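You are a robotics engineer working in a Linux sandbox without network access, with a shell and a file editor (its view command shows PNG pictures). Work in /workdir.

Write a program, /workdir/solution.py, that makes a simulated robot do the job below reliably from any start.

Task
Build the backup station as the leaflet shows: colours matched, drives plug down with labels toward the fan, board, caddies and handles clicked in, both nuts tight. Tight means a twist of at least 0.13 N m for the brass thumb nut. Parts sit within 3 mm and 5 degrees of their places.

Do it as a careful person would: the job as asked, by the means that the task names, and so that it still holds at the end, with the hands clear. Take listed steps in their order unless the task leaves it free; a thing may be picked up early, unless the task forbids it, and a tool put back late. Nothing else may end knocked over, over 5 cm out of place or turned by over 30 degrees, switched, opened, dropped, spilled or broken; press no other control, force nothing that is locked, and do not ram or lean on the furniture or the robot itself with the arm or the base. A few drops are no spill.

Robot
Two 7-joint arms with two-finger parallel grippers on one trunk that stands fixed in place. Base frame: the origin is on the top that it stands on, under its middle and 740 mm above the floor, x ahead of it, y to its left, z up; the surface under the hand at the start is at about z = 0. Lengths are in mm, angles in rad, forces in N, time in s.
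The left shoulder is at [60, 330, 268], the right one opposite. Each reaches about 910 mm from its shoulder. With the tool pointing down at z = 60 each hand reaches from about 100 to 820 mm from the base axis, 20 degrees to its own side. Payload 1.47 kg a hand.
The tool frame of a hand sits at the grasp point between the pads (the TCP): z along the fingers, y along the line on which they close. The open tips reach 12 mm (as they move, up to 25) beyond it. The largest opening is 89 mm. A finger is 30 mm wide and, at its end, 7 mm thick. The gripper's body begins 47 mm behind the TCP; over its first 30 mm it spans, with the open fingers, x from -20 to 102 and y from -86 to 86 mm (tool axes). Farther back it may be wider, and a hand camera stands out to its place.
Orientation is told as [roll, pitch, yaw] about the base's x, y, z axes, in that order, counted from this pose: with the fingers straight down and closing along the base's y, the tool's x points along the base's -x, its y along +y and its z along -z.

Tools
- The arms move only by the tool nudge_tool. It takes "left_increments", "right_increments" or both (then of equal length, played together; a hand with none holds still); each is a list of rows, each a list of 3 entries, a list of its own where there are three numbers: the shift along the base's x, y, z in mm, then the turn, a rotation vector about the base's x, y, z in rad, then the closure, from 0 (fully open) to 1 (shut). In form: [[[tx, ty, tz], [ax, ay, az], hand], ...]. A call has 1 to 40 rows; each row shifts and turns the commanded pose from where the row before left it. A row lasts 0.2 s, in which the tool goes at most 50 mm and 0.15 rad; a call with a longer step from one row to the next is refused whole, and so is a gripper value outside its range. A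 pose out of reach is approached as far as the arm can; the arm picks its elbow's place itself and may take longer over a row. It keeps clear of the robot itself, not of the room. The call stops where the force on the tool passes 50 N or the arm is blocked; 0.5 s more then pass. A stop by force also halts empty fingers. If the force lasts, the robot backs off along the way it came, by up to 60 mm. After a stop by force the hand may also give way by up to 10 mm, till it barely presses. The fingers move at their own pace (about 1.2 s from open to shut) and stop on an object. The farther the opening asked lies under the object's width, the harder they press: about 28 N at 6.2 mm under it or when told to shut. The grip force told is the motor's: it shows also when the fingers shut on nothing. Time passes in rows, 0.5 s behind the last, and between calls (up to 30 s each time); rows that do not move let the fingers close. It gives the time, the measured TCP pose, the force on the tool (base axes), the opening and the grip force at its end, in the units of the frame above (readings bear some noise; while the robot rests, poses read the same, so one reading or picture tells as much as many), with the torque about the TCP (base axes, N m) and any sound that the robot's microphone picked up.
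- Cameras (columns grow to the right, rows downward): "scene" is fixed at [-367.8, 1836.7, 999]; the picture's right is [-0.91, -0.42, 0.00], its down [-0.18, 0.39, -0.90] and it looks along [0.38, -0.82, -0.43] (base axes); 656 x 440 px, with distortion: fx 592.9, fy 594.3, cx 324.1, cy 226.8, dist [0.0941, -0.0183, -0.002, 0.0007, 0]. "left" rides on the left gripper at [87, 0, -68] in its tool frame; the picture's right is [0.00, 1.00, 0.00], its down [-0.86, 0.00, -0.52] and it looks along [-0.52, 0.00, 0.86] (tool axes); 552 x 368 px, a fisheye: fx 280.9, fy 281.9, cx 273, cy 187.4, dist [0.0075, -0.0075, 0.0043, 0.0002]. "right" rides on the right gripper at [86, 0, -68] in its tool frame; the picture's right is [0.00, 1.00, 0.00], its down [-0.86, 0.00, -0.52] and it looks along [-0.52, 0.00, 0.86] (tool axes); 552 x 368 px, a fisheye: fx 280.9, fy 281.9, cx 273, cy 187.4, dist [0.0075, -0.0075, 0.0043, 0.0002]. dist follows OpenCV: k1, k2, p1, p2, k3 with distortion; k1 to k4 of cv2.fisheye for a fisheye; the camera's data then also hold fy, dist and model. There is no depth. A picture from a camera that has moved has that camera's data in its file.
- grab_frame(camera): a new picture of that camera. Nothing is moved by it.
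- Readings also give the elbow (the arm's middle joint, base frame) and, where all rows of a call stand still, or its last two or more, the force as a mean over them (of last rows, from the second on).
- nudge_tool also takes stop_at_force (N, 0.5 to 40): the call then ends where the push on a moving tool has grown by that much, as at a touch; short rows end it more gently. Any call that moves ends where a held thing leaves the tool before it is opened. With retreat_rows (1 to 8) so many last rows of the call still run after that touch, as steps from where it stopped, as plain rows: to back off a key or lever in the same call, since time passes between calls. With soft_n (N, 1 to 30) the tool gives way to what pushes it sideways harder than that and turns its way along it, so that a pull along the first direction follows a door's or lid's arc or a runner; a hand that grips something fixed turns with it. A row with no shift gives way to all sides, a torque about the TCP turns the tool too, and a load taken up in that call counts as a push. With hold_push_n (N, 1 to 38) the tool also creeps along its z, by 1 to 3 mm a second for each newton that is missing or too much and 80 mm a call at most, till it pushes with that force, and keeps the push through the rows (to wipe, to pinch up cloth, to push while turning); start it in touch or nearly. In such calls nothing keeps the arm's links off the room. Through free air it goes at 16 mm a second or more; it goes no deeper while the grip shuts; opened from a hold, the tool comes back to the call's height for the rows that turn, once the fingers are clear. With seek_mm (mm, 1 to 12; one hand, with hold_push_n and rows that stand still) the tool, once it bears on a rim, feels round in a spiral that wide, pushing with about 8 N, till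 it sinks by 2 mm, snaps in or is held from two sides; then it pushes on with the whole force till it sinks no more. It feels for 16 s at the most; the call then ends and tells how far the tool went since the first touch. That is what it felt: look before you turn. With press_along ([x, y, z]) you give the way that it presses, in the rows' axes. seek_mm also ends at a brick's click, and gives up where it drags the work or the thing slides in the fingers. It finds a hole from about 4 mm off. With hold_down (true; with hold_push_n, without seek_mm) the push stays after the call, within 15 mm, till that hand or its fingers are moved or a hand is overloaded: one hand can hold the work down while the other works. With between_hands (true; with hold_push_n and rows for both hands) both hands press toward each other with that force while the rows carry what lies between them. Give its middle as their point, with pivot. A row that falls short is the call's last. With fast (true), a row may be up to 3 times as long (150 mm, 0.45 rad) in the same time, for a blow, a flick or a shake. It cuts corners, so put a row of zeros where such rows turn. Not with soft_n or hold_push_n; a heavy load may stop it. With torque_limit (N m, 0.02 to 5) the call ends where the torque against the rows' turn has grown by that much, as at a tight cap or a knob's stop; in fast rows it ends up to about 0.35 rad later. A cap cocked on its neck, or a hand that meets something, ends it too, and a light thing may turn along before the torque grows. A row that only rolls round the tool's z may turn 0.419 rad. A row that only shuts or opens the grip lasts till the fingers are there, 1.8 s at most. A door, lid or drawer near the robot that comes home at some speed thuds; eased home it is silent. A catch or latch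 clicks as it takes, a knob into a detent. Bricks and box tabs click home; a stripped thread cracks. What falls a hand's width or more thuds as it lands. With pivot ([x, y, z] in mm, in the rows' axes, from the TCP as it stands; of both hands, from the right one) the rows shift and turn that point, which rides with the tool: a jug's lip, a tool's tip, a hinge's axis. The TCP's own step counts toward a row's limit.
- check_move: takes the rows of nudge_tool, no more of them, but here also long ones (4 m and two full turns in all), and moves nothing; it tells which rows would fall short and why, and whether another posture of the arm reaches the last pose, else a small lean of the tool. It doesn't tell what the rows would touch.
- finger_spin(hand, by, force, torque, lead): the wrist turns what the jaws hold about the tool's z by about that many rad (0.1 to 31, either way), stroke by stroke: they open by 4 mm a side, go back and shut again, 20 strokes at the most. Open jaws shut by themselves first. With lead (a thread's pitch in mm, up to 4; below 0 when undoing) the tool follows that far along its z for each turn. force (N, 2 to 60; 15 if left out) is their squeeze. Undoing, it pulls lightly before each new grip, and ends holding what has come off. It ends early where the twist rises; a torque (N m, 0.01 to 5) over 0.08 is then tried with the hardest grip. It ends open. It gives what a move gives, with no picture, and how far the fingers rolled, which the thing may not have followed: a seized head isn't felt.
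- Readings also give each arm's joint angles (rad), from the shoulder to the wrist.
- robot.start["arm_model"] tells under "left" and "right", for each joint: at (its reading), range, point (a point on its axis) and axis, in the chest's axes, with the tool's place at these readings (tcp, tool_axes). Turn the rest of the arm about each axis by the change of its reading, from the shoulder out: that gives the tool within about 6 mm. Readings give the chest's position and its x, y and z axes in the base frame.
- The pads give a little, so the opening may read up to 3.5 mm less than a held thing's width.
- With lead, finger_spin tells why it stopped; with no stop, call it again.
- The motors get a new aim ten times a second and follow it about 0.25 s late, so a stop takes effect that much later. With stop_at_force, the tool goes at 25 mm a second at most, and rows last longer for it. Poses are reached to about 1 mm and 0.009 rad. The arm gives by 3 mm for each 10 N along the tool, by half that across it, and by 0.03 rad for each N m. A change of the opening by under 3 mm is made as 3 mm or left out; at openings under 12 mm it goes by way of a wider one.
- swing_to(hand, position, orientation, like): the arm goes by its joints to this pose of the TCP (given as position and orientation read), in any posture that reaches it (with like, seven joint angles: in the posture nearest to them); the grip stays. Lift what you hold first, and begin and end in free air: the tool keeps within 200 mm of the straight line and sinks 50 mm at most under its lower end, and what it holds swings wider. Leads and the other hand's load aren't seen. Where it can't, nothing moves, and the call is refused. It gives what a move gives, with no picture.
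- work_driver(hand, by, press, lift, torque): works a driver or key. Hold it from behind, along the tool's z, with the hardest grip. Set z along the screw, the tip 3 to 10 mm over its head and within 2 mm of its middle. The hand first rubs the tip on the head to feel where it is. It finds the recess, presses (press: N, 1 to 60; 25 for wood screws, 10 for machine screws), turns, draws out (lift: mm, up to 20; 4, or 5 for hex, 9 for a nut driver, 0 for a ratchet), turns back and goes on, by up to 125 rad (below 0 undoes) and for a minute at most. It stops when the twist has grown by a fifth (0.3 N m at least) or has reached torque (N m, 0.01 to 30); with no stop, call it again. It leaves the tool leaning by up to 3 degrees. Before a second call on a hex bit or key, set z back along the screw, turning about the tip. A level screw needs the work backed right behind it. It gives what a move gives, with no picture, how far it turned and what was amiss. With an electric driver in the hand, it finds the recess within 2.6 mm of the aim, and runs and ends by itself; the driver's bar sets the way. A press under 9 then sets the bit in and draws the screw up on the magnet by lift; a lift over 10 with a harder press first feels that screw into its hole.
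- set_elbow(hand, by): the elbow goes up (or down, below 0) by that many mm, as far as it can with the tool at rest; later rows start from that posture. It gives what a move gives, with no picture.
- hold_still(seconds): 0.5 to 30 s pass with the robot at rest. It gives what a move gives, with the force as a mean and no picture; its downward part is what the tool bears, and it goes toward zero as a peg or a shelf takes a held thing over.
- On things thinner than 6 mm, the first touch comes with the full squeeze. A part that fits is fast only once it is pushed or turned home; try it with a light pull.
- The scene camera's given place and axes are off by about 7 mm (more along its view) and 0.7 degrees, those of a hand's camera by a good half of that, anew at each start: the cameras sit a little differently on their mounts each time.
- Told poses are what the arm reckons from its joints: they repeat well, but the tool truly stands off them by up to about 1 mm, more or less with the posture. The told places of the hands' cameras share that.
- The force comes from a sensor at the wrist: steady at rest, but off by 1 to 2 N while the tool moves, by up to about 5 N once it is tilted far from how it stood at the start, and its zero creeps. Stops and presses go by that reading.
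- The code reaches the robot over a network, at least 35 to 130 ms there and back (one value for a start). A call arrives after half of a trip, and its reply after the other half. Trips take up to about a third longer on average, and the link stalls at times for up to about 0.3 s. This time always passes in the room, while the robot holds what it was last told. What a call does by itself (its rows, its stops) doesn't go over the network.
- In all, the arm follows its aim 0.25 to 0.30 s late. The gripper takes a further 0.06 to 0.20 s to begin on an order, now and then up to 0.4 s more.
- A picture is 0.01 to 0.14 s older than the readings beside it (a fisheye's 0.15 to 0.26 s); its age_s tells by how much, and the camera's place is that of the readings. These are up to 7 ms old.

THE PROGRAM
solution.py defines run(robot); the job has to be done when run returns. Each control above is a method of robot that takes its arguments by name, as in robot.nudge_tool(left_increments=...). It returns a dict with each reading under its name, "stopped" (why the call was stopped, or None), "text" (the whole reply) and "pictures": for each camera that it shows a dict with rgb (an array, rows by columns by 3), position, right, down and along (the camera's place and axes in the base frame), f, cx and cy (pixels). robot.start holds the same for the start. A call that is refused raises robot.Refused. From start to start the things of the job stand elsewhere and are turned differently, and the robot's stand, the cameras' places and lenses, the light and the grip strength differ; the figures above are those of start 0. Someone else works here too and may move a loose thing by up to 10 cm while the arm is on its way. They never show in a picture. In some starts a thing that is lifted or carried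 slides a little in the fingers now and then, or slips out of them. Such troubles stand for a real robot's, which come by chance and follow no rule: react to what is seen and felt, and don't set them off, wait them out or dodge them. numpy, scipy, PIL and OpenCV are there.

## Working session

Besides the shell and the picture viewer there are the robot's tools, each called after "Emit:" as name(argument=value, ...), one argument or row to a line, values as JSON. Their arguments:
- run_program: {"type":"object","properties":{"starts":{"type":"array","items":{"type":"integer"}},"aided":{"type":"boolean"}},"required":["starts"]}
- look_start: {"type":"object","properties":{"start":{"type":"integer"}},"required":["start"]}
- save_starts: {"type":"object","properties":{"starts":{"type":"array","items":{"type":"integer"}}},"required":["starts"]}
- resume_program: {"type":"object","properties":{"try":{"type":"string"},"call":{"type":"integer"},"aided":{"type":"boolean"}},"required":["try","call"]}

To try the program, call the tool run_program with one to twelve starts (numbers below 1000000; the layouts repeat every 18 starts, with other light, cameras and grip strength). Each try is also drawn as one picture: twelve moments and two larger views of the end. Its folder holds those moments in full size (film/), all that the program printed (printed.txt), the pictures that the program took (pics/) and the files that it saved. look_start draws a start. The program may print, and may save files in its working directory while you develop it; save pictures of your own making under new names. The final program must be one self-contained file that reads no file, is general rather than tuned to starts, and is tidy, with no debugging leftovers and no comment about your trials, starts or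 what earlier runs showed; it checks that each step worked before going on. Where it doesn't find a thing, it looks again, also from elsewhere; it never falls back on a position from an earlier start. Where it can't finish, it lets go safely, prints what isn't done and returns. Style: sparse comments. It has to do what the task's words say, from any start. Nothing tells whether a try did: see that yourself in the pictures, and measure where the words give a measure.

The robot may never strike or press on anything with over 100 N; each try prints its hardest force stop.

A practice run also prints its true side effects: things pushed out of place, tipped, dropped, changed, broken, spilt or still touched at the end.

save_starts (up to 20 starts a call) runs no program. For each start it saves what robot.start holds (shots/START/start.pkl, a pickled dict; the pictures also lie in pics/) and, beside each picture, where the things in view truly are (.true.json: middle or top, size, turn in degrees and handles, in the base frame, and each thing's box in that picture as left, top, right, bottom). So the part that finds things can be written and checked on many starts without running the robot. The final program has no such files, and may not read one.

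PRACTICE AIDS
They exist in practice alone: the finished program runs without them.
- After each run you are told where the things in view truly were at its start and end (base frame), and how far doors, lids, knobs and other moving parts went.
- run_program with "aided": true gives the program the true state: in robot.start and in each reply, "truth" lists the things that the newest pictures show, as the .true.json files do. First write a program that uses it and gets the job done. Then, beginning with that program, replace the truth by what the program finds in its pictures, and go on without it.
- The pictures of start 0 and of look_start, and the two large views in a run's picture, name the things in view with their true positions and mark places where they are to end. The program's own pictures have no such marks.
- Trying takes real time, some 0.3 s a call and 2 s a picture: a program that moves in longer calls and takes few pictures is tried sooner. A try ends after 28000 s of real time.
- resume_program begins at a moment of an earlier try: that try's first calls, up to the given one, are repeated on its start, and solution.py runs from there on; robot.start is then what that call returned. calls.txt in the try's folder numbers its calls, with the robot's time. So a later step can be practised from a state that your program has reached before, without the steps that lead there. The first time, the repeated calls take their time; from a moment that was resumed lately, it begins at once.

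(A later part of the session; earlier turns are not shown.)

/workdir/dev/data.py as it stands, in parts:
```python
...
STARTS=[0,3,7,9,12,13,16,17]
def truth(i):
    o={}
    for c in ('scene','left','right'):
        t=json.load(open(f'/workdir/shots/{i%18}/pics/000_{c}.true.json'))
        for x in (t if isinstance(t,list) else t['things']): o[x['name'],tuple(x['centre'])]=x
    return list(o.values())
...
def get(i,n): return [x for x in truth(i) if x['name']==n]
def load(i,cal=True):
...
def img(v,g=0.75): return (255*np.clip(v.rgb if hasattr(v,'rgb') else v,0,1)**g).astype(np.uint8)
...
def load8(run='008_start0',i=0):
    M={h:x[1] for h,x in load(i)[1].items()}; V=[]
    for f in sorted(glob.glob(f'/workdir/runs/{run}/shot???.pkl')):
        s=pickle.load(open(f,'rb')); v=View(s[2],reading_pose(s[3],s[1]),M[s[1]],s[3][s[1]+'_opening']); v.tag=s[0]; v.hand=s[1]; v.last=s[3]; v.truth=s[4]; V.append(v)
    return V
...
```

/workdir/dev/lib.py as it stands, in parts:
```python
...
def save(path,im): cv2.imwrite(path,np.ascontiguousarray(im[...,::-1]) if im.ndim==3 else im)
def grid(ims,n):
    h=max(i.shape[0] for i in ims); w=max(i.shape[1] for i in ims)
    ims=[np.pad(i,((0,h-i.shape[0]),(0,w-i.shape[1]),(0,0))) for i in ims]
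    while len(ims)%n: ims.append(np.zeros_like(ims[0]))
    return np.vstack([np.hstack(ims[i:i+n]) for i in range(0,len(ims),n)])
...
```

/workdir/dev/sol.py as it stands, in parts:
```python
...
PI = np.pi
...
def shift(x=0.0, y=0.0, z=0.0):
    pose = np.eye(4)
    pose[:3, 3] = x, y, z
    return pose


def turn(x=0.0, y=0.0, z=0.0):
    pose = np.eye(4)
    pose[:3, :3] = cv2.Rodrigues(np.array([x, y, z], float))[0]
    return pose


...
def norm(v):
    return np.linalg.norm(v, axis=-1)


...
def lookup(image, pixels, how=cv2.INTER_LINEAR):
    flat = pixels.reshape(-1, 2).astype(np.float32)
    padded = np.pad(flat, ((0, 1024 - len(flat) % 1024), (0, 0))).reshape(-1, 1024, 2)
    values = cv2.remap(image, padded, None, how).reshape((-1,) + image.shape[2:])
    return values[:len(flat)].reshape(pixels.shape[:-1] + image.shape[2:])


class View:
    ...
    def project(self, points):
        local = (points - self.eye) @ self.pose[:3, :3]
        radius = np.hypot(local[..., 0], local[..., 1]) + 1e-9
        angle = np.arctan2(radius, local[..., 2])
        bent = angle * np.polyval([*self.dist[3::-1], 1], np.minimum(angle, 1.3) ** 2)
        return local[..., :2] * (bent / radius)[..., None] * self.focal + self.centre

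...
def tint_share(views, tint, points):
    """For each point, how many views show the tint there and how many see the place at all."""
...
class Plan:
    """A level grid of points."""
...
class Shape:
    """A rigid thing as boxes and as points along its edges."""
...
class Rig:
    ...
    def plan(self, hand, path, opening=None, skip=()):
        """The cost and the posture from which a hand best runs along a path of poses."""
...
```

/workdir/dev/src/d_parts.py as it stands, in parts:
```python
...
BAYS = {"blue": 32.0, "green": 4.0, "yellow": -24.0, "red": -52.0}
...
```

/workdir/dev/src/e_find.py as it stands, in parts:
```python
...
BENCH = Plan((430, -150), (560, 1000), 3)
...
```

```bash
cd /workdir/dev; cat data.py; cat hook_survey.py; cat mk py ed.py; cat fake.py
```

```text
import lib,pickle,time,json,glob
from lib import save,grid,up
from sol import *
import sol
STARTS=[0,3,7,9,12,13,16,17]
def truth(i):
    o={}
    for c in ('scene','left','right'):
        t=json.load(open(f'/workdir/shots/{i%18}/pics/000_{c}.true.json'))
        for x in (t if isinstance(t,list) else t['things']): o[x['name'],tuple(x['centre'])]=x
    return list(o.values())
def tpose(x,z=0): return shift(*x['centre'][:2],z)@turn(z=np.radians(x['yaw']))
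def get(i,n): return [x for x in truth(i) if x['name']==n]
def load(i,cal=True):
    S=pickle.load(open(f'/workdir/runs/007_start{i}/shots.pkl','rb')); M={}; H=tpose(get(i,'backup station housing')[0]); info={}
    def mk(s,m):
        v=View(s[2],reading_pose(s[3],s[1]),m,s[3][s[1]+'_opening']); v.tag=s[0]; v.hand=s[1]; return v
    for s in S[:2]:
        h=s[1]; M[h]=mount_from_fingers(mk(s,inv(reading_pose(s[3],h))@picture_pose(s[2])))
        vs=[mk(x,M[h]) for x in S if x[:2]==('cal',h)]
        if vs and cal: m,hh,sh=mount_from_housing(vs,H); info[h]=(M[h],m,hh,sh,H); M[h]=m
    return [mk(s,M[s[1]]) for s in S],info
def img(v,g=0.75): return (255*np.clip(v.rgb if hasattr(v,'rgb') else v,0,1)**g).astype(np.uint8)
def draw(v,items,k=3,crop=True,pad=15,size=None,g=0.6,box=None):
    im=up(img(v,g),k); al=[]
    for n,it in enumerate(items):
        uv=(it[0].visible(v,*it[1:])[1]+.5)*k-.5; al.append(uv)
        for u in uv.round().astype(int): im[u[1]:u[1]+2,u[0]:u[0]+2]=[(255,0,255),(0,255,255),(255,128,0)][n%3]
    if box is not None: im=im[box[1]*k:box[3]*k,box[0]*k:box[2]*k]
    elif crop and len(al[0]):
        al=al[0] if crop==1 else np.vstack(al); a=np.maximum(al.min(0)-pad*k,0).astype(int); b=(al.max(0)+pad*k).astype(int); im=im[a[1]:b[1],a[0]:b[0]]
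    if size: f=size/max(im.shape); im=cv2.resize(im,None,fx=f,fy=f,interpolation=cv2.INTER_AREA)
    return np.ascontiguousarray(im)
def mv(m): return np.r_[m[:3,3],lib.logm(m[:3,:3]@lib.CAMR.T)*1000]
def off(p): return (offset(p)*[1,1,1,1e3,1e3,1e3]).round(1)
PAL=dict(table=(0,70,70),dark=(60,0,60),white=(255,255,255),wood=(160,90,20),red=(255,0,0),yellow=(255,255,0),green=(0,255,0),blue=(60,60,255))
def classes(v):
    o=np.full(v.rgb.shape,120,np.uint8)*(v.free[...,None]>0)
    for k,c in PAL.items(): o[v.mask(k)>0]=c
    return o.astype(np.uint8)
def load8(run='008_start0',i=0):
    M={h:x[1] for h,x in load(i)[1].items()}; V=[]
    for f in sorted(glob.glob(f'/workdir/runs/{run}/shot???.pkl')):
        s=pickle.load(open(f,'rb')); v=View(s[2],reading_pose(s[3],s[1]),M[s[1]],s[3][s[1]+'_opening']); v.tag=s[0]; v.hand=s[1]; v.last=s[3]; v.truth=s[4]; V.append(v)
    return V
def plane(v,pose,axes,r0,r1,res=0.2,g=0.55,gridstep=10):
    a=np.arange(*r0,res); b=np.arange(*r1,res)[::-1]; P=np.zeros((len(b),len(a),3)); P[...,axes[0]]=a[None]; P[...,axes[1]]=b[:,None]
    im=img(lookup(v.rgb,v.project(apply(pose,P)),cv2.INTER_CUBIC),g)
    for k in np.nonzero(abs((a+res/2)%gridstep)<res*.99)[0]: im[::4,k]=[255,0,255] if abs(a[k])>1 else [255,255,0]
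    for k in np.nonzero(abs((b+res/2)%gridstep)<res*.99)[0]: im[k,::4]=[255,0,255] if abs(b[k])>1 else [255,255,0]
    return im
def survey(rig,log):
    wall=rig.obstacles.get('side wall'); end=-750
    if wall: 
        n=wall[0][:2,0]; d=n@wall[0][:2,3]-300; end=max(end,(d-150-n[0]*400)/n[1])
    ys=np.linspace(450,end,int((450-end)/300)+2)
    for hand,cols in (('left',ys[ys>-60][::-1]),('right',ys[ys<=-60][::-1])):
        for k,y in enumerate(cols):
            for x in (490,270)[::(-1)**k]:
                for inward in (0,40,80):
                    try: rig.reach(hand,[shift(x,y+inward,330)@turn(z=PI)@turn(y=0.3 if x>400 else 0.1)@TOOL_DOWN]); log(hand,'survey'); break
                    except Trouble as e: print(x,y,e)
def run(robot):
    import pickle,json,re,os
    np.set_printoptions(precision=2,suppress=True,linewidth=160)
    rig=Rig(robot); shots=[]
    def log(h,tag):
        rig.call('hold_still',seconds=0.5); shots.append((tag,h,robot.grab_frame(camera=h)['pictures'][h],{k:v for k,v in rig.last.items() if k!='pictures'}))
    rig.obstacles.update(find_walls([View(robot.start['pictures'][h],rig.tool(h),rig.mount[h],88.8) for h in HANDS]))
    rig.obstacles['all']=block(np.eye(4),200,900,-1000,1000,0,150)
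    survey(rig,log)
    i=vars(robot).get('idx')
    if i is None: i=int(re.search(r'start(\d+)',os.getcwd())[1])%18
    t=[x for c in ('scene','left','right') for x in (lambda t:t if isinstance(t,list) else t['things'])(json.load(open(f'/workdir/shots/{i}/pics/000_{c}.true.json')))]; al=t; t=[x for x in al if 'housing' in x['name']][0]
    H=shift(*t['centre'][:2])@turn(z=np.radians(t['yaw']))
    for hand in ('right','left'):
        opts=[(rig.plan(hand,[p])[1],p) for p in [H@turn(z=a*PI/2)@shift(15,0,z)@TOOL_DOWN for a,z in ((0,230),(1,190),(2,230),(3,190))]]
        for q,p in sorted([o for o in opts if o[0] is not None],key=lambda o:o[0][6]):
            rig.reach(hand,[p]); log(hand,'cal')
    for names in (('red caddy','yellow caddy','dust filter'),('case fan','backup drive')):
      for n in names:
        t=[x for x in al if x['name']==n][0]; yaw=np.radians(t['yaw']%180-180)
        p=shift(*t['centre'][:2])@turn(z=yaw)@shift(0,-10,200)@turn(z=-PI/2)@TOOL_DOWN
        hand=min(HANDS,key=lambda h:rig.plan(h,[p],30)[0])
        if rig.opening(hand)>35: rig.grip(hand,30)
        try: rig.reach(hand,[p]); log(hand,n)
        except Trouble as e: print(n,e)
    if 'idx' not in vars(robot): pickle.dump(([(('start',h,robot.start['pictures'][h],{k:v for k,v in robot.start.items() if k!='pictures'})) for h in HANDS]+shots),open('shots.pkl','wb'))
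    print(len(shots),rig.last['t'],{k:(np.degrees(heading(v[0])).round(1).item(),(norm(v[0][:2,3])-300).round().item()) for k,v in rig.obstacles.items() if 'wall' in k})
#!/bin/bash
# mk [hook]: concatenate src/*.py to dev/sol.py and solution.py (with optional dev hook)
cd /workdir/dev; first=1; for f in src/*.py; do [ $first = 1 ] || printf '\n\n'; first=0; cat $f; done > sol.py
cp sol.py ../solution.py
if [ -n "$1" ]; then printf '\n\n' >> ../solution.py; cat "$@" >> ../solution.py; fi
#!/bin/bash
cd /workdir/dev; PYTHONPATH=$PYTHONPATH:/workdir/dev:/workdir exec python3 "$@"
import re
def sub(f,a,b,n=1):
    p='/workdir/dev/src/'+f; s=open(p).read(); assert s.count(a)>=1,('missing',a); assert n==0 or s.count(a)==n,('count',s.count(a),a); open(p,'w').write(s.replace(a,b))
def put(f,name,text):
    """replace def/class `name` (any indent) by text"""
    p='/workdir/dev/src/'+f; s=open(p).read(); m=list(re.finditer(r'^( *)(def|class) '+name+r'\b',s,re.M)); assert len(m)==1,(name,len(m)); m=m[0]; ind=len(m[1])
    e=re.compile(r'\n+(?= {0,%d}[^ \n])'%ind).search(s,m.end()); e=e.start() if e else len(s.rstrip())
    open(p,'w').write(s[:m.start()]+text.strip('\n')+s[e:] if text.strip() else s[:m.start()]+s[e:].lstrip('\n'))
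import lib,pickle,time,copy
from sol import *
class Fake:
    class Refused(Exception): pass
    def __init__(s,i):
        s.start=pickle.load(open(f'/workdir/shots/{i}/start.pkl','rb')); s.st=dict(s.start); s.st['stopped']=None; s.arms={h:Arm(s.start,h) for h in HANDS}; s.n=0
    def setq(s,h,q):
        T=s.arms[h].tool(np.array(q)); s.st=dict(s.st); s.st[h+'_joint angles']=list(q); s.st[h+'_position']=T[:3,3].tolist(); s.st[h+'_orientation']=lib.eul(T[:3,:3]).tolist(); return s.st
    def swing_to(s,hand,position,orientation,like): s.n+=1; return s.setq(hand,like)
    def nudge_tool(s,**k):
        h=[h for h in HANDS if h+"_increments" in k][0]; q=np.array([s.st[h+"_joint angles"]])
        for t,r,c in k[h+"_increments"]:
            T=s.arms[h].tool(q[0]); p=T[:3,3]+t; T=turn(*r)@T; T[:3,3]=p; q=s.arms[h].follow(q,T)
        s.setq(h,q[0]); s.st[h+"_opening"]=88.9*(1-c); return s.st
    def hold_still(s,seconds): return s.st
    def grab_frame(s,camera): return s.start
```

```bash
cd /workdir/dev; cat hook_show.py; ls ../runs; ls ../shots | head -30; ls ../runs/007_start0 ../runs/008_start0
```

```text
def run(robot):
    import pickle,json,re,os
    np.set_printoptions(precision=2,suppress=True,linewidth=160)
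    rig=Rig(robot); shots=[]; seen=set(); fake='idx' in vars(robot)
    def log(h,tag):
        rig.call('hold_still',seconds=0.5); r=robot.grab_frame(camera=h); shots.append((tag,h,r['pictures'][h],{k:v for k,v in rig.last.items() if k!='pictures'},r.get('truth')))
        if not fake: pickle.dump(shots[-1],open('shot%03d.pkl'%(len(shots)-1),'wb'))
        for x in r.get('truth') or []:
            if x['name'] not in seen and 'caddy' not in x['name'] and 'six' not in x['name']: seen.add(x['name']); print({k:v for k,v in x.items() if k!='box'})
        return r.get('truth') or []
    rig.obstacles.update(find_walls([View(robot.start['pictures'][h],rig.tool(h),rig.mount[h],88.8) for h in HANDS]))
    P=lambda x,y,a:shift(x,y)@turn(z=np.radians(a))
    rig.obstacles['h']=block(P(458,-16,-98),-112,112,-45,45,0,135); rig.obstacles['l']=block(P(577,-38,-7)@turn(y=PI/6),0,200,-215,215,0,300)
    rig.obstacles['r1']=block(P(378,-323,-87),-120,150,-55,55,0,106);rig.obstacles['r2']=block(P(493,241,-94),-110,110,-55,55,0,106)
    G=turn(z=-PI/2)@TOOL_DOWN
    def say(h,t): l=rig.last; print(t,l[h+'_position'],l[h+'_contact_force'],l[h+'_opening'],l[h+'_finger_force'],l['stopped'],{k:v for k,v in l.items() if not k.startswith(('left','right','chest')) and k not in('t','text','truth','pictures','stopped','arm_model')})
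    for h,y in (('left',300),('right',-380)):
        rig.grip(h,0); T=P(330 if y>0 else 270,y-20*(y>0),-90)@G; rig.reach(h,[shift(z=150)@T]); rig.move(h,shift(z=32)@T); rig.move(h,shift(z=18)@T,1,stop_at_force=4); say(h,'table'); rig.move(h,shift(z=200)@T)
    jobs=[('board','right',P(382.6,-412,-87),106-18,10,24,40),('caddy','right',P(376,-278,-87),98-24,15,28,40),('filter','right',P(384,-446,-87),104-10,6,20,55),
          ('drive','left',P(490,204,-94),106-20,10,24,50),('fan','left',P(487,160,-94),85-10,15,28,50),('handle','left',P(249,212,-137),4,79,88.9,0),('lid','right',P(270,-6,114),28,12,30,30)]
    for name,h,at,z,w,op,mid in jobs:
        o=other_hand(h); s=1 if h=='right' else -1
        T=at@shift(z=z+tip_reach(w))@(G if name!='handle' else TOOL_DOWN); U=shift(z=150 if z>50 else 200)@T
        try:
            rig.grip(h,op); rig.reach(h,[U,T],skip=('r1','r2')); rig.move(h,shift(z=45)@T); log(h,name+' over'); rig.move(h,T,10,stop_at_force=6); say(h,name)
            rig.grip(h,0); say(h,'grip'); rig.move(h,U); say(h,'up'); log(h,name+' held')
            C=shift(300,0,210); rig.grip(o,88.9)
            rig.reach(o,[C@shift(-12,0,170 if name!='lid' else 230)@turn(z=-PI/2)@turn(x=PI)@inv(rig.mount[o])])
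            for a in (-0.5,0.0,0.5) if name!='lid' else ():
                try: rig.reach(h,[C@turn(x=s*PI/2)@turn(z=PI+a*PI)@TOOL_DOWN@shift(z=-mid)],skip=(o,)); log(o,name+' %g'%a)
                except Trouble as e: print(name,a,e)
            if name=='lid': rig.reach(h,[C@shift(0,-90,0)@turn(x=s*2.0)@turn(z=PI/2)@TOOL_DOWN],skip=(o,)); log(o,'lid')
            rig.park(o); rig.reach(h,[U,T],skip=('r1','r2')); rig.move(h,shift(z=35)@T); rig.move(h,T,5,stop_at_force=6); say(h,'back'); rig.grip(h,op); rig.move(h,U)
        except Trouble as e: print(name,e)
002_start0
003_start0
004_start1
005_start3
006_start0
006_start13
006_start3
007_start0
007_start12
007_start13
007_start16
007_start17
007_start3
007_start7
007_start9
008_start0
0
1
10
11
12
13
14
15
16
17
2
3
4
5
6
7
8
9
../runs/007_start0:
calls.txt
film
film.png
pics
printed.txt
shots.pkl
solution.py

../runs/008_start0:
calls.txt
film
film.png
pics
printed.txt
shot000.pkl
shot001.pkl
shot002.pkl
shot003.pkl
shot004.pkl
shot005.pkl
shot006.pkl
shot007.pkl
shot008.pkl
shot009.pkl
shot010.pkl
shot011.pkl
shot012.pkl
shot013.pkl
shot014.pkl
shot015.pkl
shot016.pkl
shot017.pkl
shot018.pkl
shot019.pkl
shot020.pkl
shot021.pkl
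shot022.pkl
shot023.pkl
shot024.pkl
shot025.pkl
shot026.pkl
shot027.pkl
shot028.pkl
shot029.pkl
solution.py
```

View /workdir/start0/pics/000_scene.png

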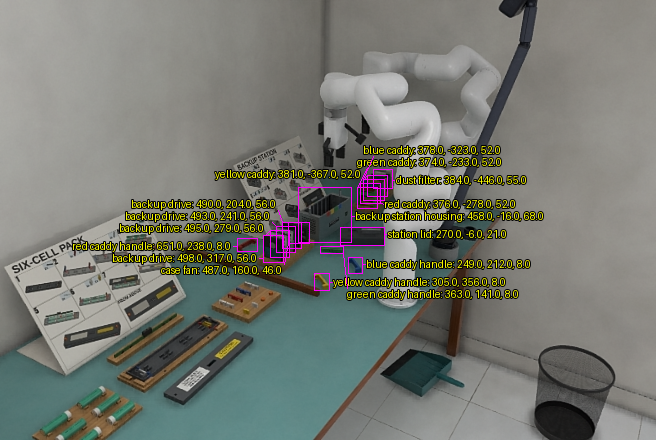

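```bash
cd /workdir/dev; grep -n "def save\|def grid\|def up" -A6 lib.py | head -40; cat > t.py <<'E'
from data import *
V,info=load(7)
print([(v.tag,v.hand) for v in V])
save('/tmp/a.png',grid([img(v) for v in V if v.tag=='survey'][:9],3))
import pickle
D={}
for i in STARTS:
    V,info=load(i); D[i]=(V,info)
    for v in V: v.masks={}
pickle.dump(D,open('/tmp/D.pkl','wb'))
E
./py t.py; ls -la /tmp/D.pkl
```

```text
48:def save(path,im): cv2.imwrite(path,np.ascontiguousarray(im[...,::-1]) if im.ndim==3 else im)
49:def grid(ims,n):
50-    h=max(i.shape[0] for i in ims); w=max(i.shape[1] for i in ims)
51-    ims=[np.pad(i,((0,h-i.shape[0]),(0,w-i.shape[1]),(0,0))) for i in ims]
52-    while len(ims)%n: ims.append(np.zeros_like(ims[0]))
53-    return np.vstack([np.hstack(ims[i:i+n]) for i in range(0,len(ims),n)])
54:def up(im,k): return cv2.resize(im,None,fx=k,fy=k,interpolation=cv2.INTER_CUBIC)
55-CAMP=np.array([86.5,0,-68.]); CAMR=np.array([[0,1,0],[-0.8564,0,-0.5163],[-0.5163,0,0.8564]]).T
56-class B:
57-    def __init__(s,robot):
58-        s.r=robot; s.last=robot.start; s.shots=[]; s.g={'left':0,'right':0}
59-    def pose(s,h): return np.array(s.last[h+'_position'],float), rpy(s.last[h+'_orientation'])
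60-    def go(s,h,p,R=None,g=None,step=35,still=1,**kw):
[('start', 'left'), ('start', 'right'), ('survey', 'left'), ('survey', 'left'), ('survey', 'left'), ('survey', 'left'), ('survey', 'right'), ('survey', 'right'), ('survey', 'right'), ('survey', 'right'), ('cal', 'right'), ('cal', 'right'), ('cal', 'right'), ('cal', 'right'), ('cal', 'left'), ('cal', 'left'), ('cal', 'left'), ('cal', 'left'), ('red caddy', 'right'), ('yellow caddy', 'right'), ('dust filter', 'right'), ('case fan', 'left'), ('backup drive', 'left')]
-rw-r--r-- 1 agent agent 1023946102 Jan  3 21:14 /tmp/D.pkl
```

View /tmp/a.png

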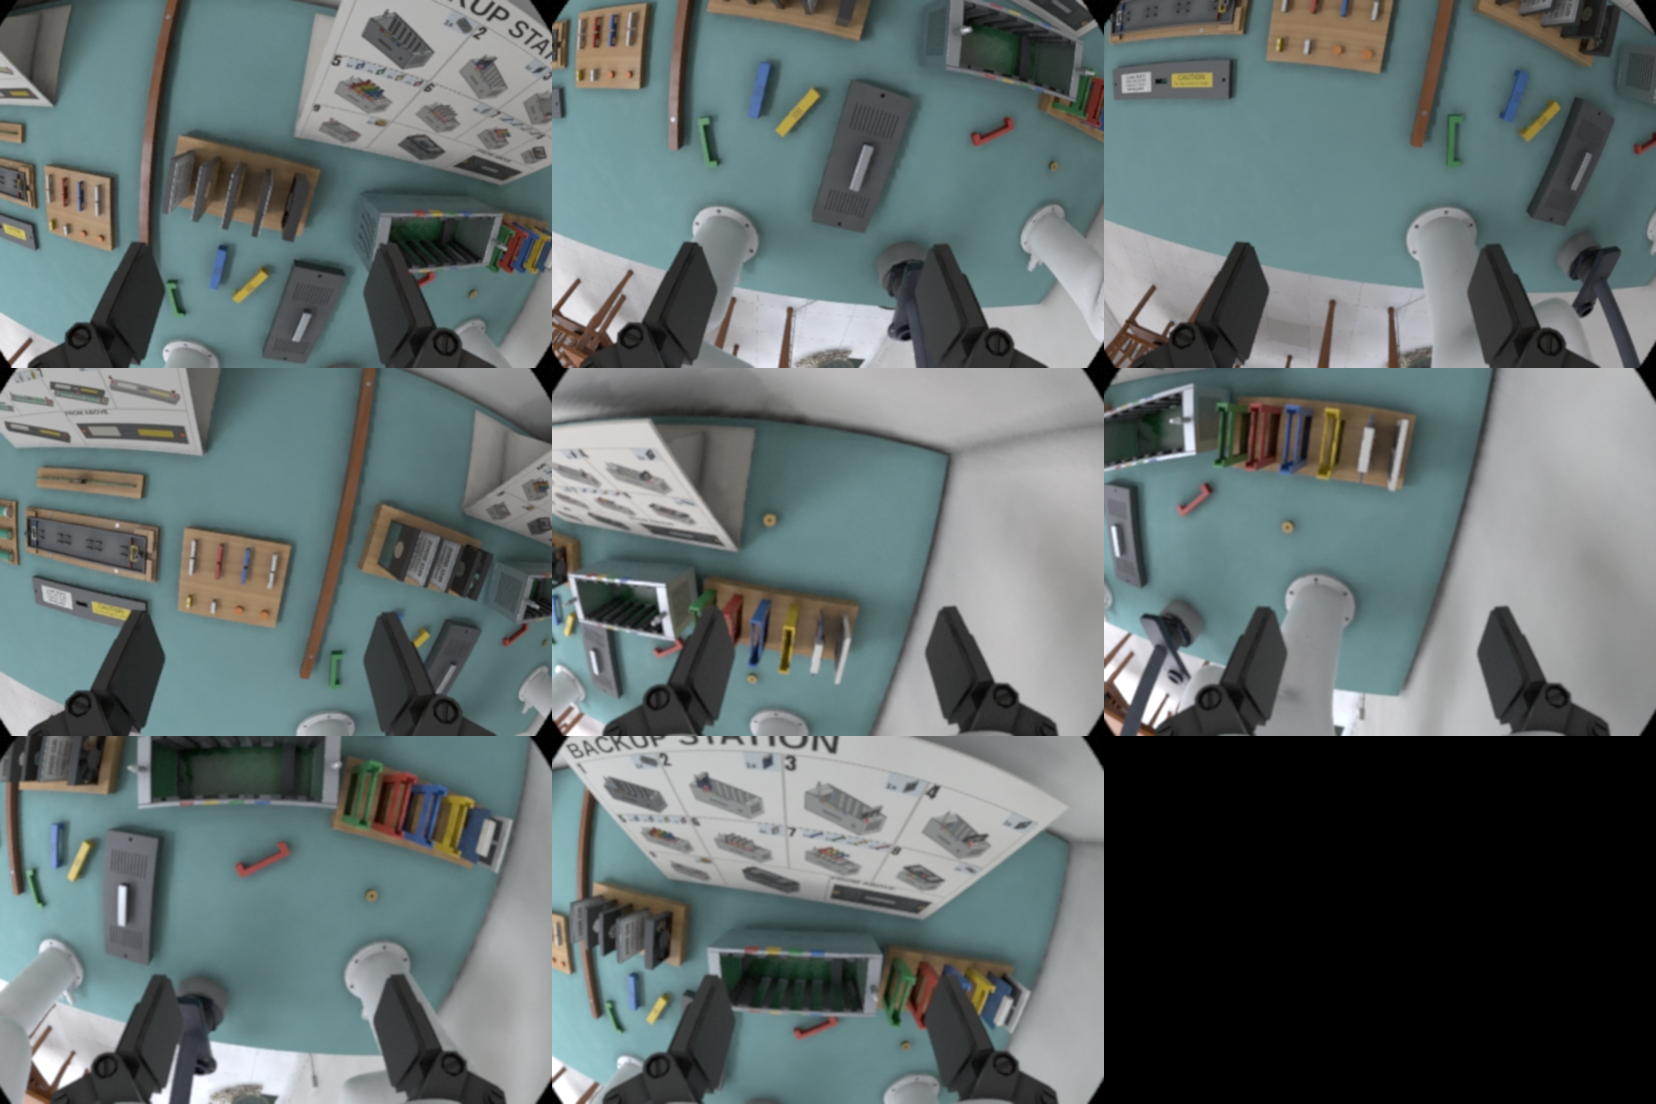

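```bash
rm /tmp/D.pkl; cd /workdir/dev; cat > t.py <<'E'
from data import *
for i in range(18):
    t=truth(i); s=''
    for x in t:
        n=x['name']
        if 'handle' in n or 'lid' in n or 'nut' in n or 'housing' in n or 'fan' in n or 'filter' in n:
            s+=' %s(%d,%d,%d|%d)'%(n[:1]+n.split()[-1][:2],*x['centre'],x['yaw'])
    print(i,s)
E
./py t.py
```

```text
0  bho(458,-16,68|-98) cfa(487,160,46|-94) dfi(384,-446,55|-87) sli(270,-6,21|24) rha(651,238,8|-12) yha(305,356,8|-132) gha(363,141,8|107) bha(249,212,8|-137)
1  bho(476,3,68|-91) cfa(480,167,46|-94) dfi(388,-412,55|-93) sli(297,10,21|-92) rha(369,267,10|-76) yha(258,356,8|-89) gha(337,171,10|-124) bha(204,239,8|160)
2  bho(418,-93,68|-106) cfa(495,79,46|-99) dfi(356,-470,55|-99) sli(177,-114,21|-146) rha(225,40,8|107) yha(359,283,10|-97) gha(297,140,8|-7) bha(371,72,8|163)
3  bho(426,80,68|-73) cfa(423,271,46|-88) dfi(501,-325,55|-68) sli(210,-4,21|-134) rha(525,229,8|-171) yha(148,218,8|127) gha(465,567,8|60) bha(272,212,8|-70)
4  bho(481,-20,68|-103) cfa(470,154,46|-94) dfi(331,-425,55|-103) sli(290,35,21|87) rha(195,230,8|-172) yha(244,350,8|-173) gha(359,219,10|-95) bha(360,276,10|-79)
5  bho(462,-34,68|-98) cfa(501,148,46|-99) dfi(415,-473,55|-99) sli(284,-24,21|119) rha(390,162,8|-165) yha(220,227,8|154) gha(302,142,8|-120) bha(373,295,8|45)
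6  bho(434,38,68|-96) cfa(457,220,46|-80) dfi(483,-383,55|-78) sli(197,14,21|-79) rha(292,9,8|-7) yha(172,350,8|164) gha(327,267,8|-154) bha(183,226,8|73)
7  bho(390,-96,68|-92) cfa(435,121,46|-104) dfi(323,-455,55|-100) sli(204,99,21|165) rha(262,-121,8|-153) yha(278,189,10|-132) gha(235,330,8|93) bha(311,241,10|-105)
8  bho(451,-8,68|-91) cfa(466,167,46|-96) dfi(475,-433,55|-84) sli(324,-21,21|-99) rha(187,100,8|-26) yha(332,192,8|4) gha(563,160,8|-18) bha(291,351,8|123)
9  bho(473,-23,68|99) cfa(528,153,46|-88) dfi(439,-401,55|-72) sli(214,-42,21|-104) rha(261,226,8|65) yha(325,150,8|106) gha(174,315,8|139) bha(367,252,8|104)
10  bho(446,-23,68|-96) cfa(494,188,46|-96) dfi(408,-402,55|-96) sli(286,-54,21|75) rha(263,218,8|-48) yha(241,341,8|177) gha(282,123,8|154) bha(363,248,8|-138)
11  bho(433,-309,68|-86) cfa(457,-87,46|-85) dfi(483,-695,55|-88) sli(269,-451,21|105) rha(190,-42,8|-10) yha(128,-60,8|151) gha(286,-247,8|-96) bha(333,10,8|167)
12  bho(429,10,68|-75) cfa(358,212,46|-90) dfi(533,-350,55|-84) sli(299,25,21|-85) rha(126,136,8|-86) yha(217,209,8|42) gha(194,4,8|171) bha(114,190,8|109)
13  bho(478,-301,68|-70) cfa(455,-133,46|-82) dfi(497,-668,55|-87) sli(303,-415,21|-112) rha(372,178,8|105) yha(269,59,8|-91) gha(289,-158,8|91) bha(313,112,8|-93)
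14  bho(430,-62,68|-108) cfa(428,153,46|-102) dfi(362,-418,55|-98) sli(280,2,21|-98) rha(299,267,8|-121) yha(322,335,8|-112) gha(300,179,8|-5) bha(131,-59,8|-132)
15  bho(373,-129,68|-102) cfa(434,100,46|-104) dfi(328,-514,55|-95) sli(206,-42,21|-100) rha(240,258,8|28) yha(311,84,8|79) gha(188,152,8|-163) bha(336,173,8|-55)
16  bho(403,-47,68|-94) cfa(408,122,46|-102) dfi(328,-474,55|-101) sli(190,-70,21|-142) rha(275,185,8|101) yha(573,256,8|-140) gha(310,327,8|-119) bha(239,98,8|-100)
17  bho(483,-367,68|91) cfa(490,-191,46|-91) dfi(527,-744,55|-85) sli(342,-430,21|-81) rha(330,-179,8|36) yha(240,-58,8|-30) gha(371,-73,8|104) bha(217,-261,8|-148)
```

```bash
cd /workdir/dev; cat > t.py <<'E'
from data import *
V,info=load(7)
W=load8()
ims=[img(v,.6)[20:300,110:440] for v in V[18:23]]+[img(W[k],.6)[20:300,110:440] for k in (1,6,16,20,25,28,29)]
save('/tmp/a.png',grid(ims,4))
E
./py t.py
```

```text
(no output)
```

View /tmp/a.png

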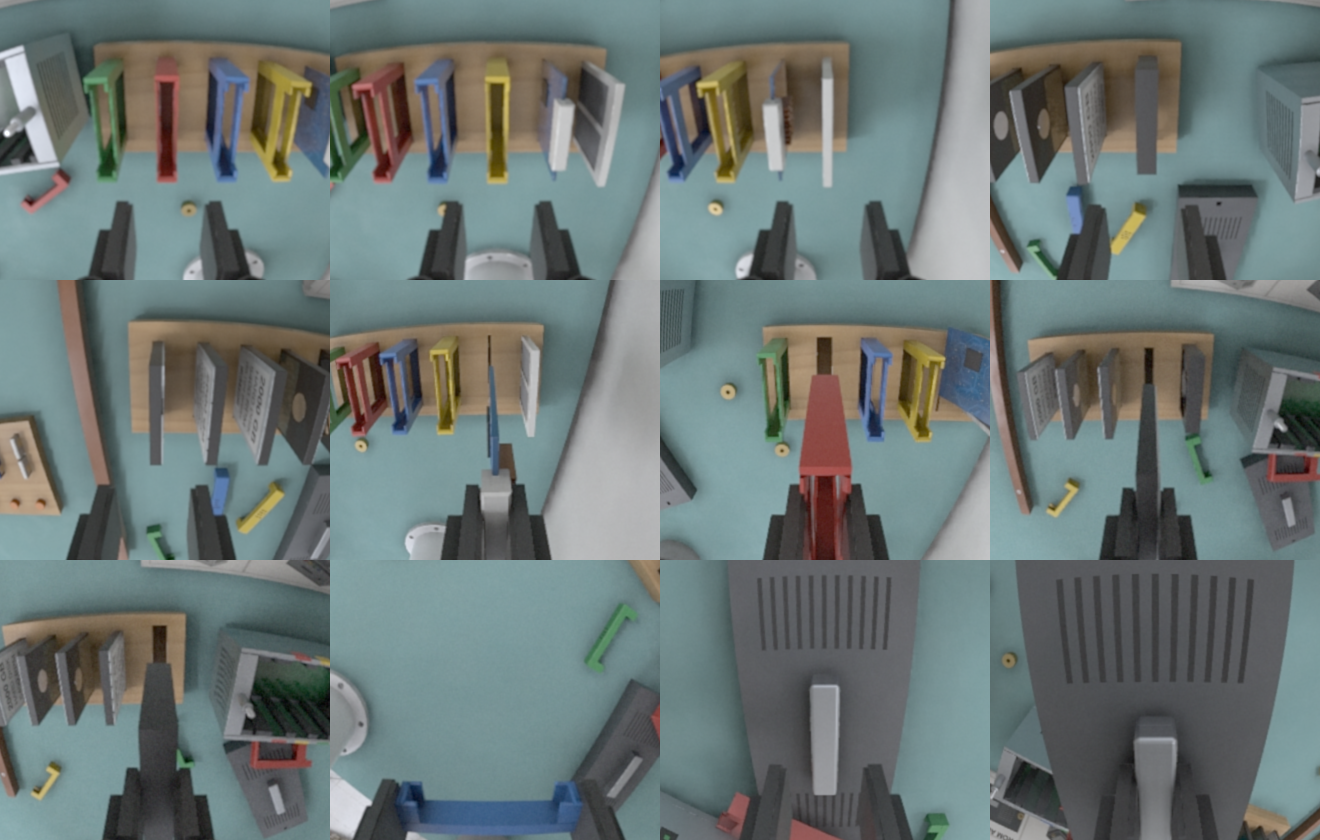

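```bash
cd /workdir/dev; cat >> src/d_parts.py <<'E'


def mirrored(boxes, us=(1,), vs=(-1, 1)):
    return [(s * u0, s * u1, t * v0, t * v1, z0, z1) for u0, u1, v0, v1, z0, z1 in boxes for s in us for t in vs]


def circle(radius, z, v=0.0):
    points = [(radius * np.cos(a), v + radius * np.sin(a), z) for a in np.linspace(0, 2 * PI, 25)]
    return list(zip(points, points[1:]))


class Kind:
    """A sort of part: x runs through its thickness, y along its width and z up from its foot."""

    def __init__(self, shape, tint, patch, stands=0.0):
        self.shape, self.tint, self.patch, self.stands = shape, tint, np.array(patch, float), stands
        self.low, self.high = shape.boxes[..., 0].min(0), shape.boxes[..., 1].max(0)


BOARD = Kind(Shape([(-0.8, 0.8, -39.5, 39.5, 0, 90), (-5, 5, -25, 25, 86, 100)]), "white", (10, 50, 98), 6)
FILTER = Kind(Shape([(-3, 3, -39.5, 39.5, 0, 98)]), "white", (6, 79, 97), 6)
FAN = Kind(Shape([(-7.5, 7.5, -39.5, 39.5, 0, 79)]), "dark", (15, 79, 78), 6)
DRIVE = Kind(Shape([(-5, 5, -35, 35, 0, 100)]), "dark", (10, 70, 99), 6)
CADDY_SHAPE = Shape(mirrored([(-7.5, 7.5, 35.5, 39.5, 0, 92)]) + mirrored(
    [(5.5, 7.5, 29.5, 39.5, 0, 92), (5.5, 7.5, -1, 39.5, 68, 80), (5.5, 7.5, -1, 39.5, 0, 4)], (-1, 1)))
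HANDLE_SHAPE = Shape([(-7.5, 7.5, -39.5, 39.5, 13, 20)] + mirrored([(-7.5, 7.5, 29.5, 39.5, 0, 20)]))
CADDIES = {colour: Kind(CADDY_SHAPE, colour, (15, 79, 78), 6) for colour in BAYS}
HANDLES = {colour: Kind(HANDLE_SHAPE, colour, (15, 79, 12)) for colour in BAYS}
LID = Kind(Shape([(-45, 45, -112, 112, 0, 25), (-7, 7, -35, 35, 25, 42)], step=4), "dark", (90, 224, 22))
NUT = Kind(Shape([(-6.5, 6.5, -6.5, 6.5, 0, 10)], circle(9.5, 10) + circle(9.5, 0)), "brass", (16, 16, 8))
E
cat >> src/e_find.py <<'E'


def peaks(plan, layer, size, count, margin=8):
    """The poses where a patch of this size stands out most from what lies round it."""
    grid = Plan((0, 0), [norm(size) / 2 + margin] * 2, plan.step).xy
    angles = np.arange(0, PI, 6 / size[1] if size[1] > size[0] else 9)
    best, turned = np.full(layer.shape, -1.0), np.zeros(layer.shape)
    for angle in angles:
        out = (abs(grid @ turn(z=angle)[:2, :2]) - size / 2).max(-1)
        inner, outer = np.clip(0.5 - out / plan.step, 0, 1), (out > 1.5) & (out < margin + 1.5)
        score = cv2.filter2D(layer.astype(np.float32), -1, inner / inner.sum() - 0.8 * outer / outer.sum())
        turned[score > best], best = angle, np.maximum(score, best)
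    found = []
    for _ in range(count):
        at = np.unravel_index(best.argmax(), best.shape)
        found.append((shift(*plan.xy[at]) @ turn(z=turned[at]), best[at]))
        best[(abs((plan.xy - plan.xy[at]) @ found[-1][0][:2, :2]) < (0.7 * size + 8)).all(-1)] = -1
    return found
E
./mk; cat > s1.py <<'E'
from data import *
import sys
K={'dust filter':FILTER,'case fan':FAN,'backup drive':DRIVE,'station lid':LID,'board':BOARD,'nut':NUT}
for c in BAYS: K[c+' caddy']=CADDIES[c]; K[c+' caddy handle']=HANDLES[c]
for i in STARTS:
    V=[v for v in load(i,False)[0] if v.tag in('survey',)]; s=''; t0=time.time()
    for n,k in K.items():
        h,se=tint_share(V,k.tint,BENCH.at(k.patch[2]+k.stands)); P=peaks(BENCH,h/(se+.7),k.patch[:2],14 if k.tint in('dark','white') else 5)
        s+=' | '+n[:1]+n.split()[-1][:3]
        for t in get(i,n):
            r=[(j,sc) for j,(p,sc) in enumerate(P) if norm(p[:2,3]-t['centre'][:2])<14]
            s+=' %d:%.2f'%r[0] if r else ' MISS'
        if n in('board','nut'): s+=' '+' '.join('(%d,%d %.2f)'%(*p[:2,3],sc) for p,sc in P[:3])
    print(i,'%.0fs'%(time.time()-t0),s)
E
./py s1.py
```

```text
0 5s  | dfil 0:0.58 | cfan 2:0.46 | bdri 0:0.51 4:0.42 2:0.47 3:0.45 | slid 0:0.61 | bboa (382,-411 0.69) (640,648 0.50) (400,-444 0.47) | nnut (328,336 0.64) (280,381 0.63) (526,138 0.57) | bcad 0:0.39 | bhan 0:0.61 | gcad 0:0.40 | ghan 0:0.50 | ycad 0:0.39 | yhan 1:0.51 | rcad 0:0.34 | rhan 0:0.46
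3 6s  | dfil 0:0.56 | cfan 0:0.51 | bdri 1:0.50 MISS 4:0.42 MISS | slid 0:0.56 | bboa (487,-291 0.56) (745,750 0.49) (730,708 0.46) | nnut (346,-183 0.60) (172,237 0.57) (199,828 0.53) | bcad 1:0.34 | bhan 0:0.54 | gcad 0:0.40 | ghan 0:0.66 | ycad 1:0.36 | yhan 1:0.45 | rcad 0:0.34 | rhan 0:0.40
7 6s  | dfil 0:0.68 | cfan 0:0.50 | bdri 3:0.41 2:0.41 5:0.39 1:0.43 | slid 0:0.46 | bboa (331,-420 0.67) (313,-453 0.56) (637,768 0.49) | nnut (304,168 0.60) (256,213 0.58) (352,777 0.53) | bcad 0:0.41 | bhan 0:0.70 | gcad 0:0.39 | ghan 0:0.61 | ycad 0:0.45 | yhan 0:0.76 | rcad 0:0.37 | rhan 0:0.56
9 6s  | dfil 0:0.68 | cfan 0:0.54 | bdri 9:0.39 6:0.41 0:0.47 3:0.45 | slid 0:0.60 | bboa (427,-366 0.66) (427,-405 0.57) (646,660 0.49) | nnut (352,159 0.67) (292,144 0.61) (388,738 0.56) | bcad 1:0.36 | bhan 0:0.67 | gcad 0:0.40 | ghan 0:0.65 | ycad 0:0.36 | yhan 1:0.58 | rcad 0:0.38 | rhan 0:0.51
12 6s  | dfil 0:0.57 | cfan 0:0.51 | bdri 3:0.43 12:0.37 0:0.49 MISS | slid 0:0.63 | bboa (529,-312 0.56) (445,714 0.48) (727,135 0.45) | nnut (262,-132 0.67) (238,186 0.66) (193,237 0.63) | bcad 0:0.38 | bhan 0:0.61 | gcad 0:0.40 | ghan 0:0.68 | ycad 0:0.36 | yhan 1:0.58 | rcad 0:0.41 | rhan 0:0.57
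13 6s  | dfil 1:0.55 | cfan 0:0.48 | bdri 8:0.40 7:0.40 2:0.46 MISS | slid 0:0.66 | bboa (493,-630 0.60) (547,414 0.51) (538,612 0.50) | nnut (331,-570 0.68) (235,60 0.64) (301,57 0.64) | bcad 0:0.39 | bhan 0:0.66 | gcad 0:0.38 | ghan 0:0.67 | ycad 0:0.38 | yhan 1:0.63 | rcad 0:0.43 | rhan 0:0.59
16 6s  | dfil 0:0.60 | cfan 1:0.46 | bdri MISS 4:0.40 5:0.39 3:0.42 | slid 0:0.60 | bboa (334,-435 0.64) (586,606 0.51) (316,-468 0.50) | nnut (463,-537 0.61) (553,285 0.59) (595,234 0.58) | bcad 0:0.44 | bhan 0:0.60 | gcad 0:0.41 | ghan 0:0.61 | ycad 0:0.41 | yhan 1:0.54 | rcad 0:0.39 | rhan 0:0.51
17 6s  | dfil 0:0.60 | cfan 5:0.46 | bdri 9:0.40 3:0.45 4:0.43 5:0.41 | slid 0:0.61 | bboa (526,-708 0.58) (556,465 0.51) (553,537 0.50) | nnut (343,-591 0.61) (259,-30 0.58) (424,663 0.58) | bcad 0:0.40 | bhan 0:0.61 | gcad 0:0.38 | ghan 0:0.59 | ycad 0:0.30 | yhan 1:0.38 | rcad 0:0.40 | rhan 0:0.49
```

```bash
cd /workdir/dev; cat > t.py <<'E'
from data import *
ims=[]
for i in (3,12,13,16):
    V=[v for v in load(i,False)[0] if v.tag in('survey',)]
    c=np.mean([t['centre'] for t in get(i,'backup drive')],0); P=Plan(c,(70,130),1.0)
    h,s=tint_share(V,'dark',P.at(105)); ims.append(np.dstack([(255*h/(s+.7)).astype(np.uint8)]*3))
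    V.sort(key=lambda v:norm(v.eye-c))
    for v in V[:4]: ims.append(img(lookup(v.rgb*v.free[...,None],v.project(P.at(105))),.6))
save('/tmp/a.png',grid(ims,5))
E
./py t.py
```

```text
(no output)
```

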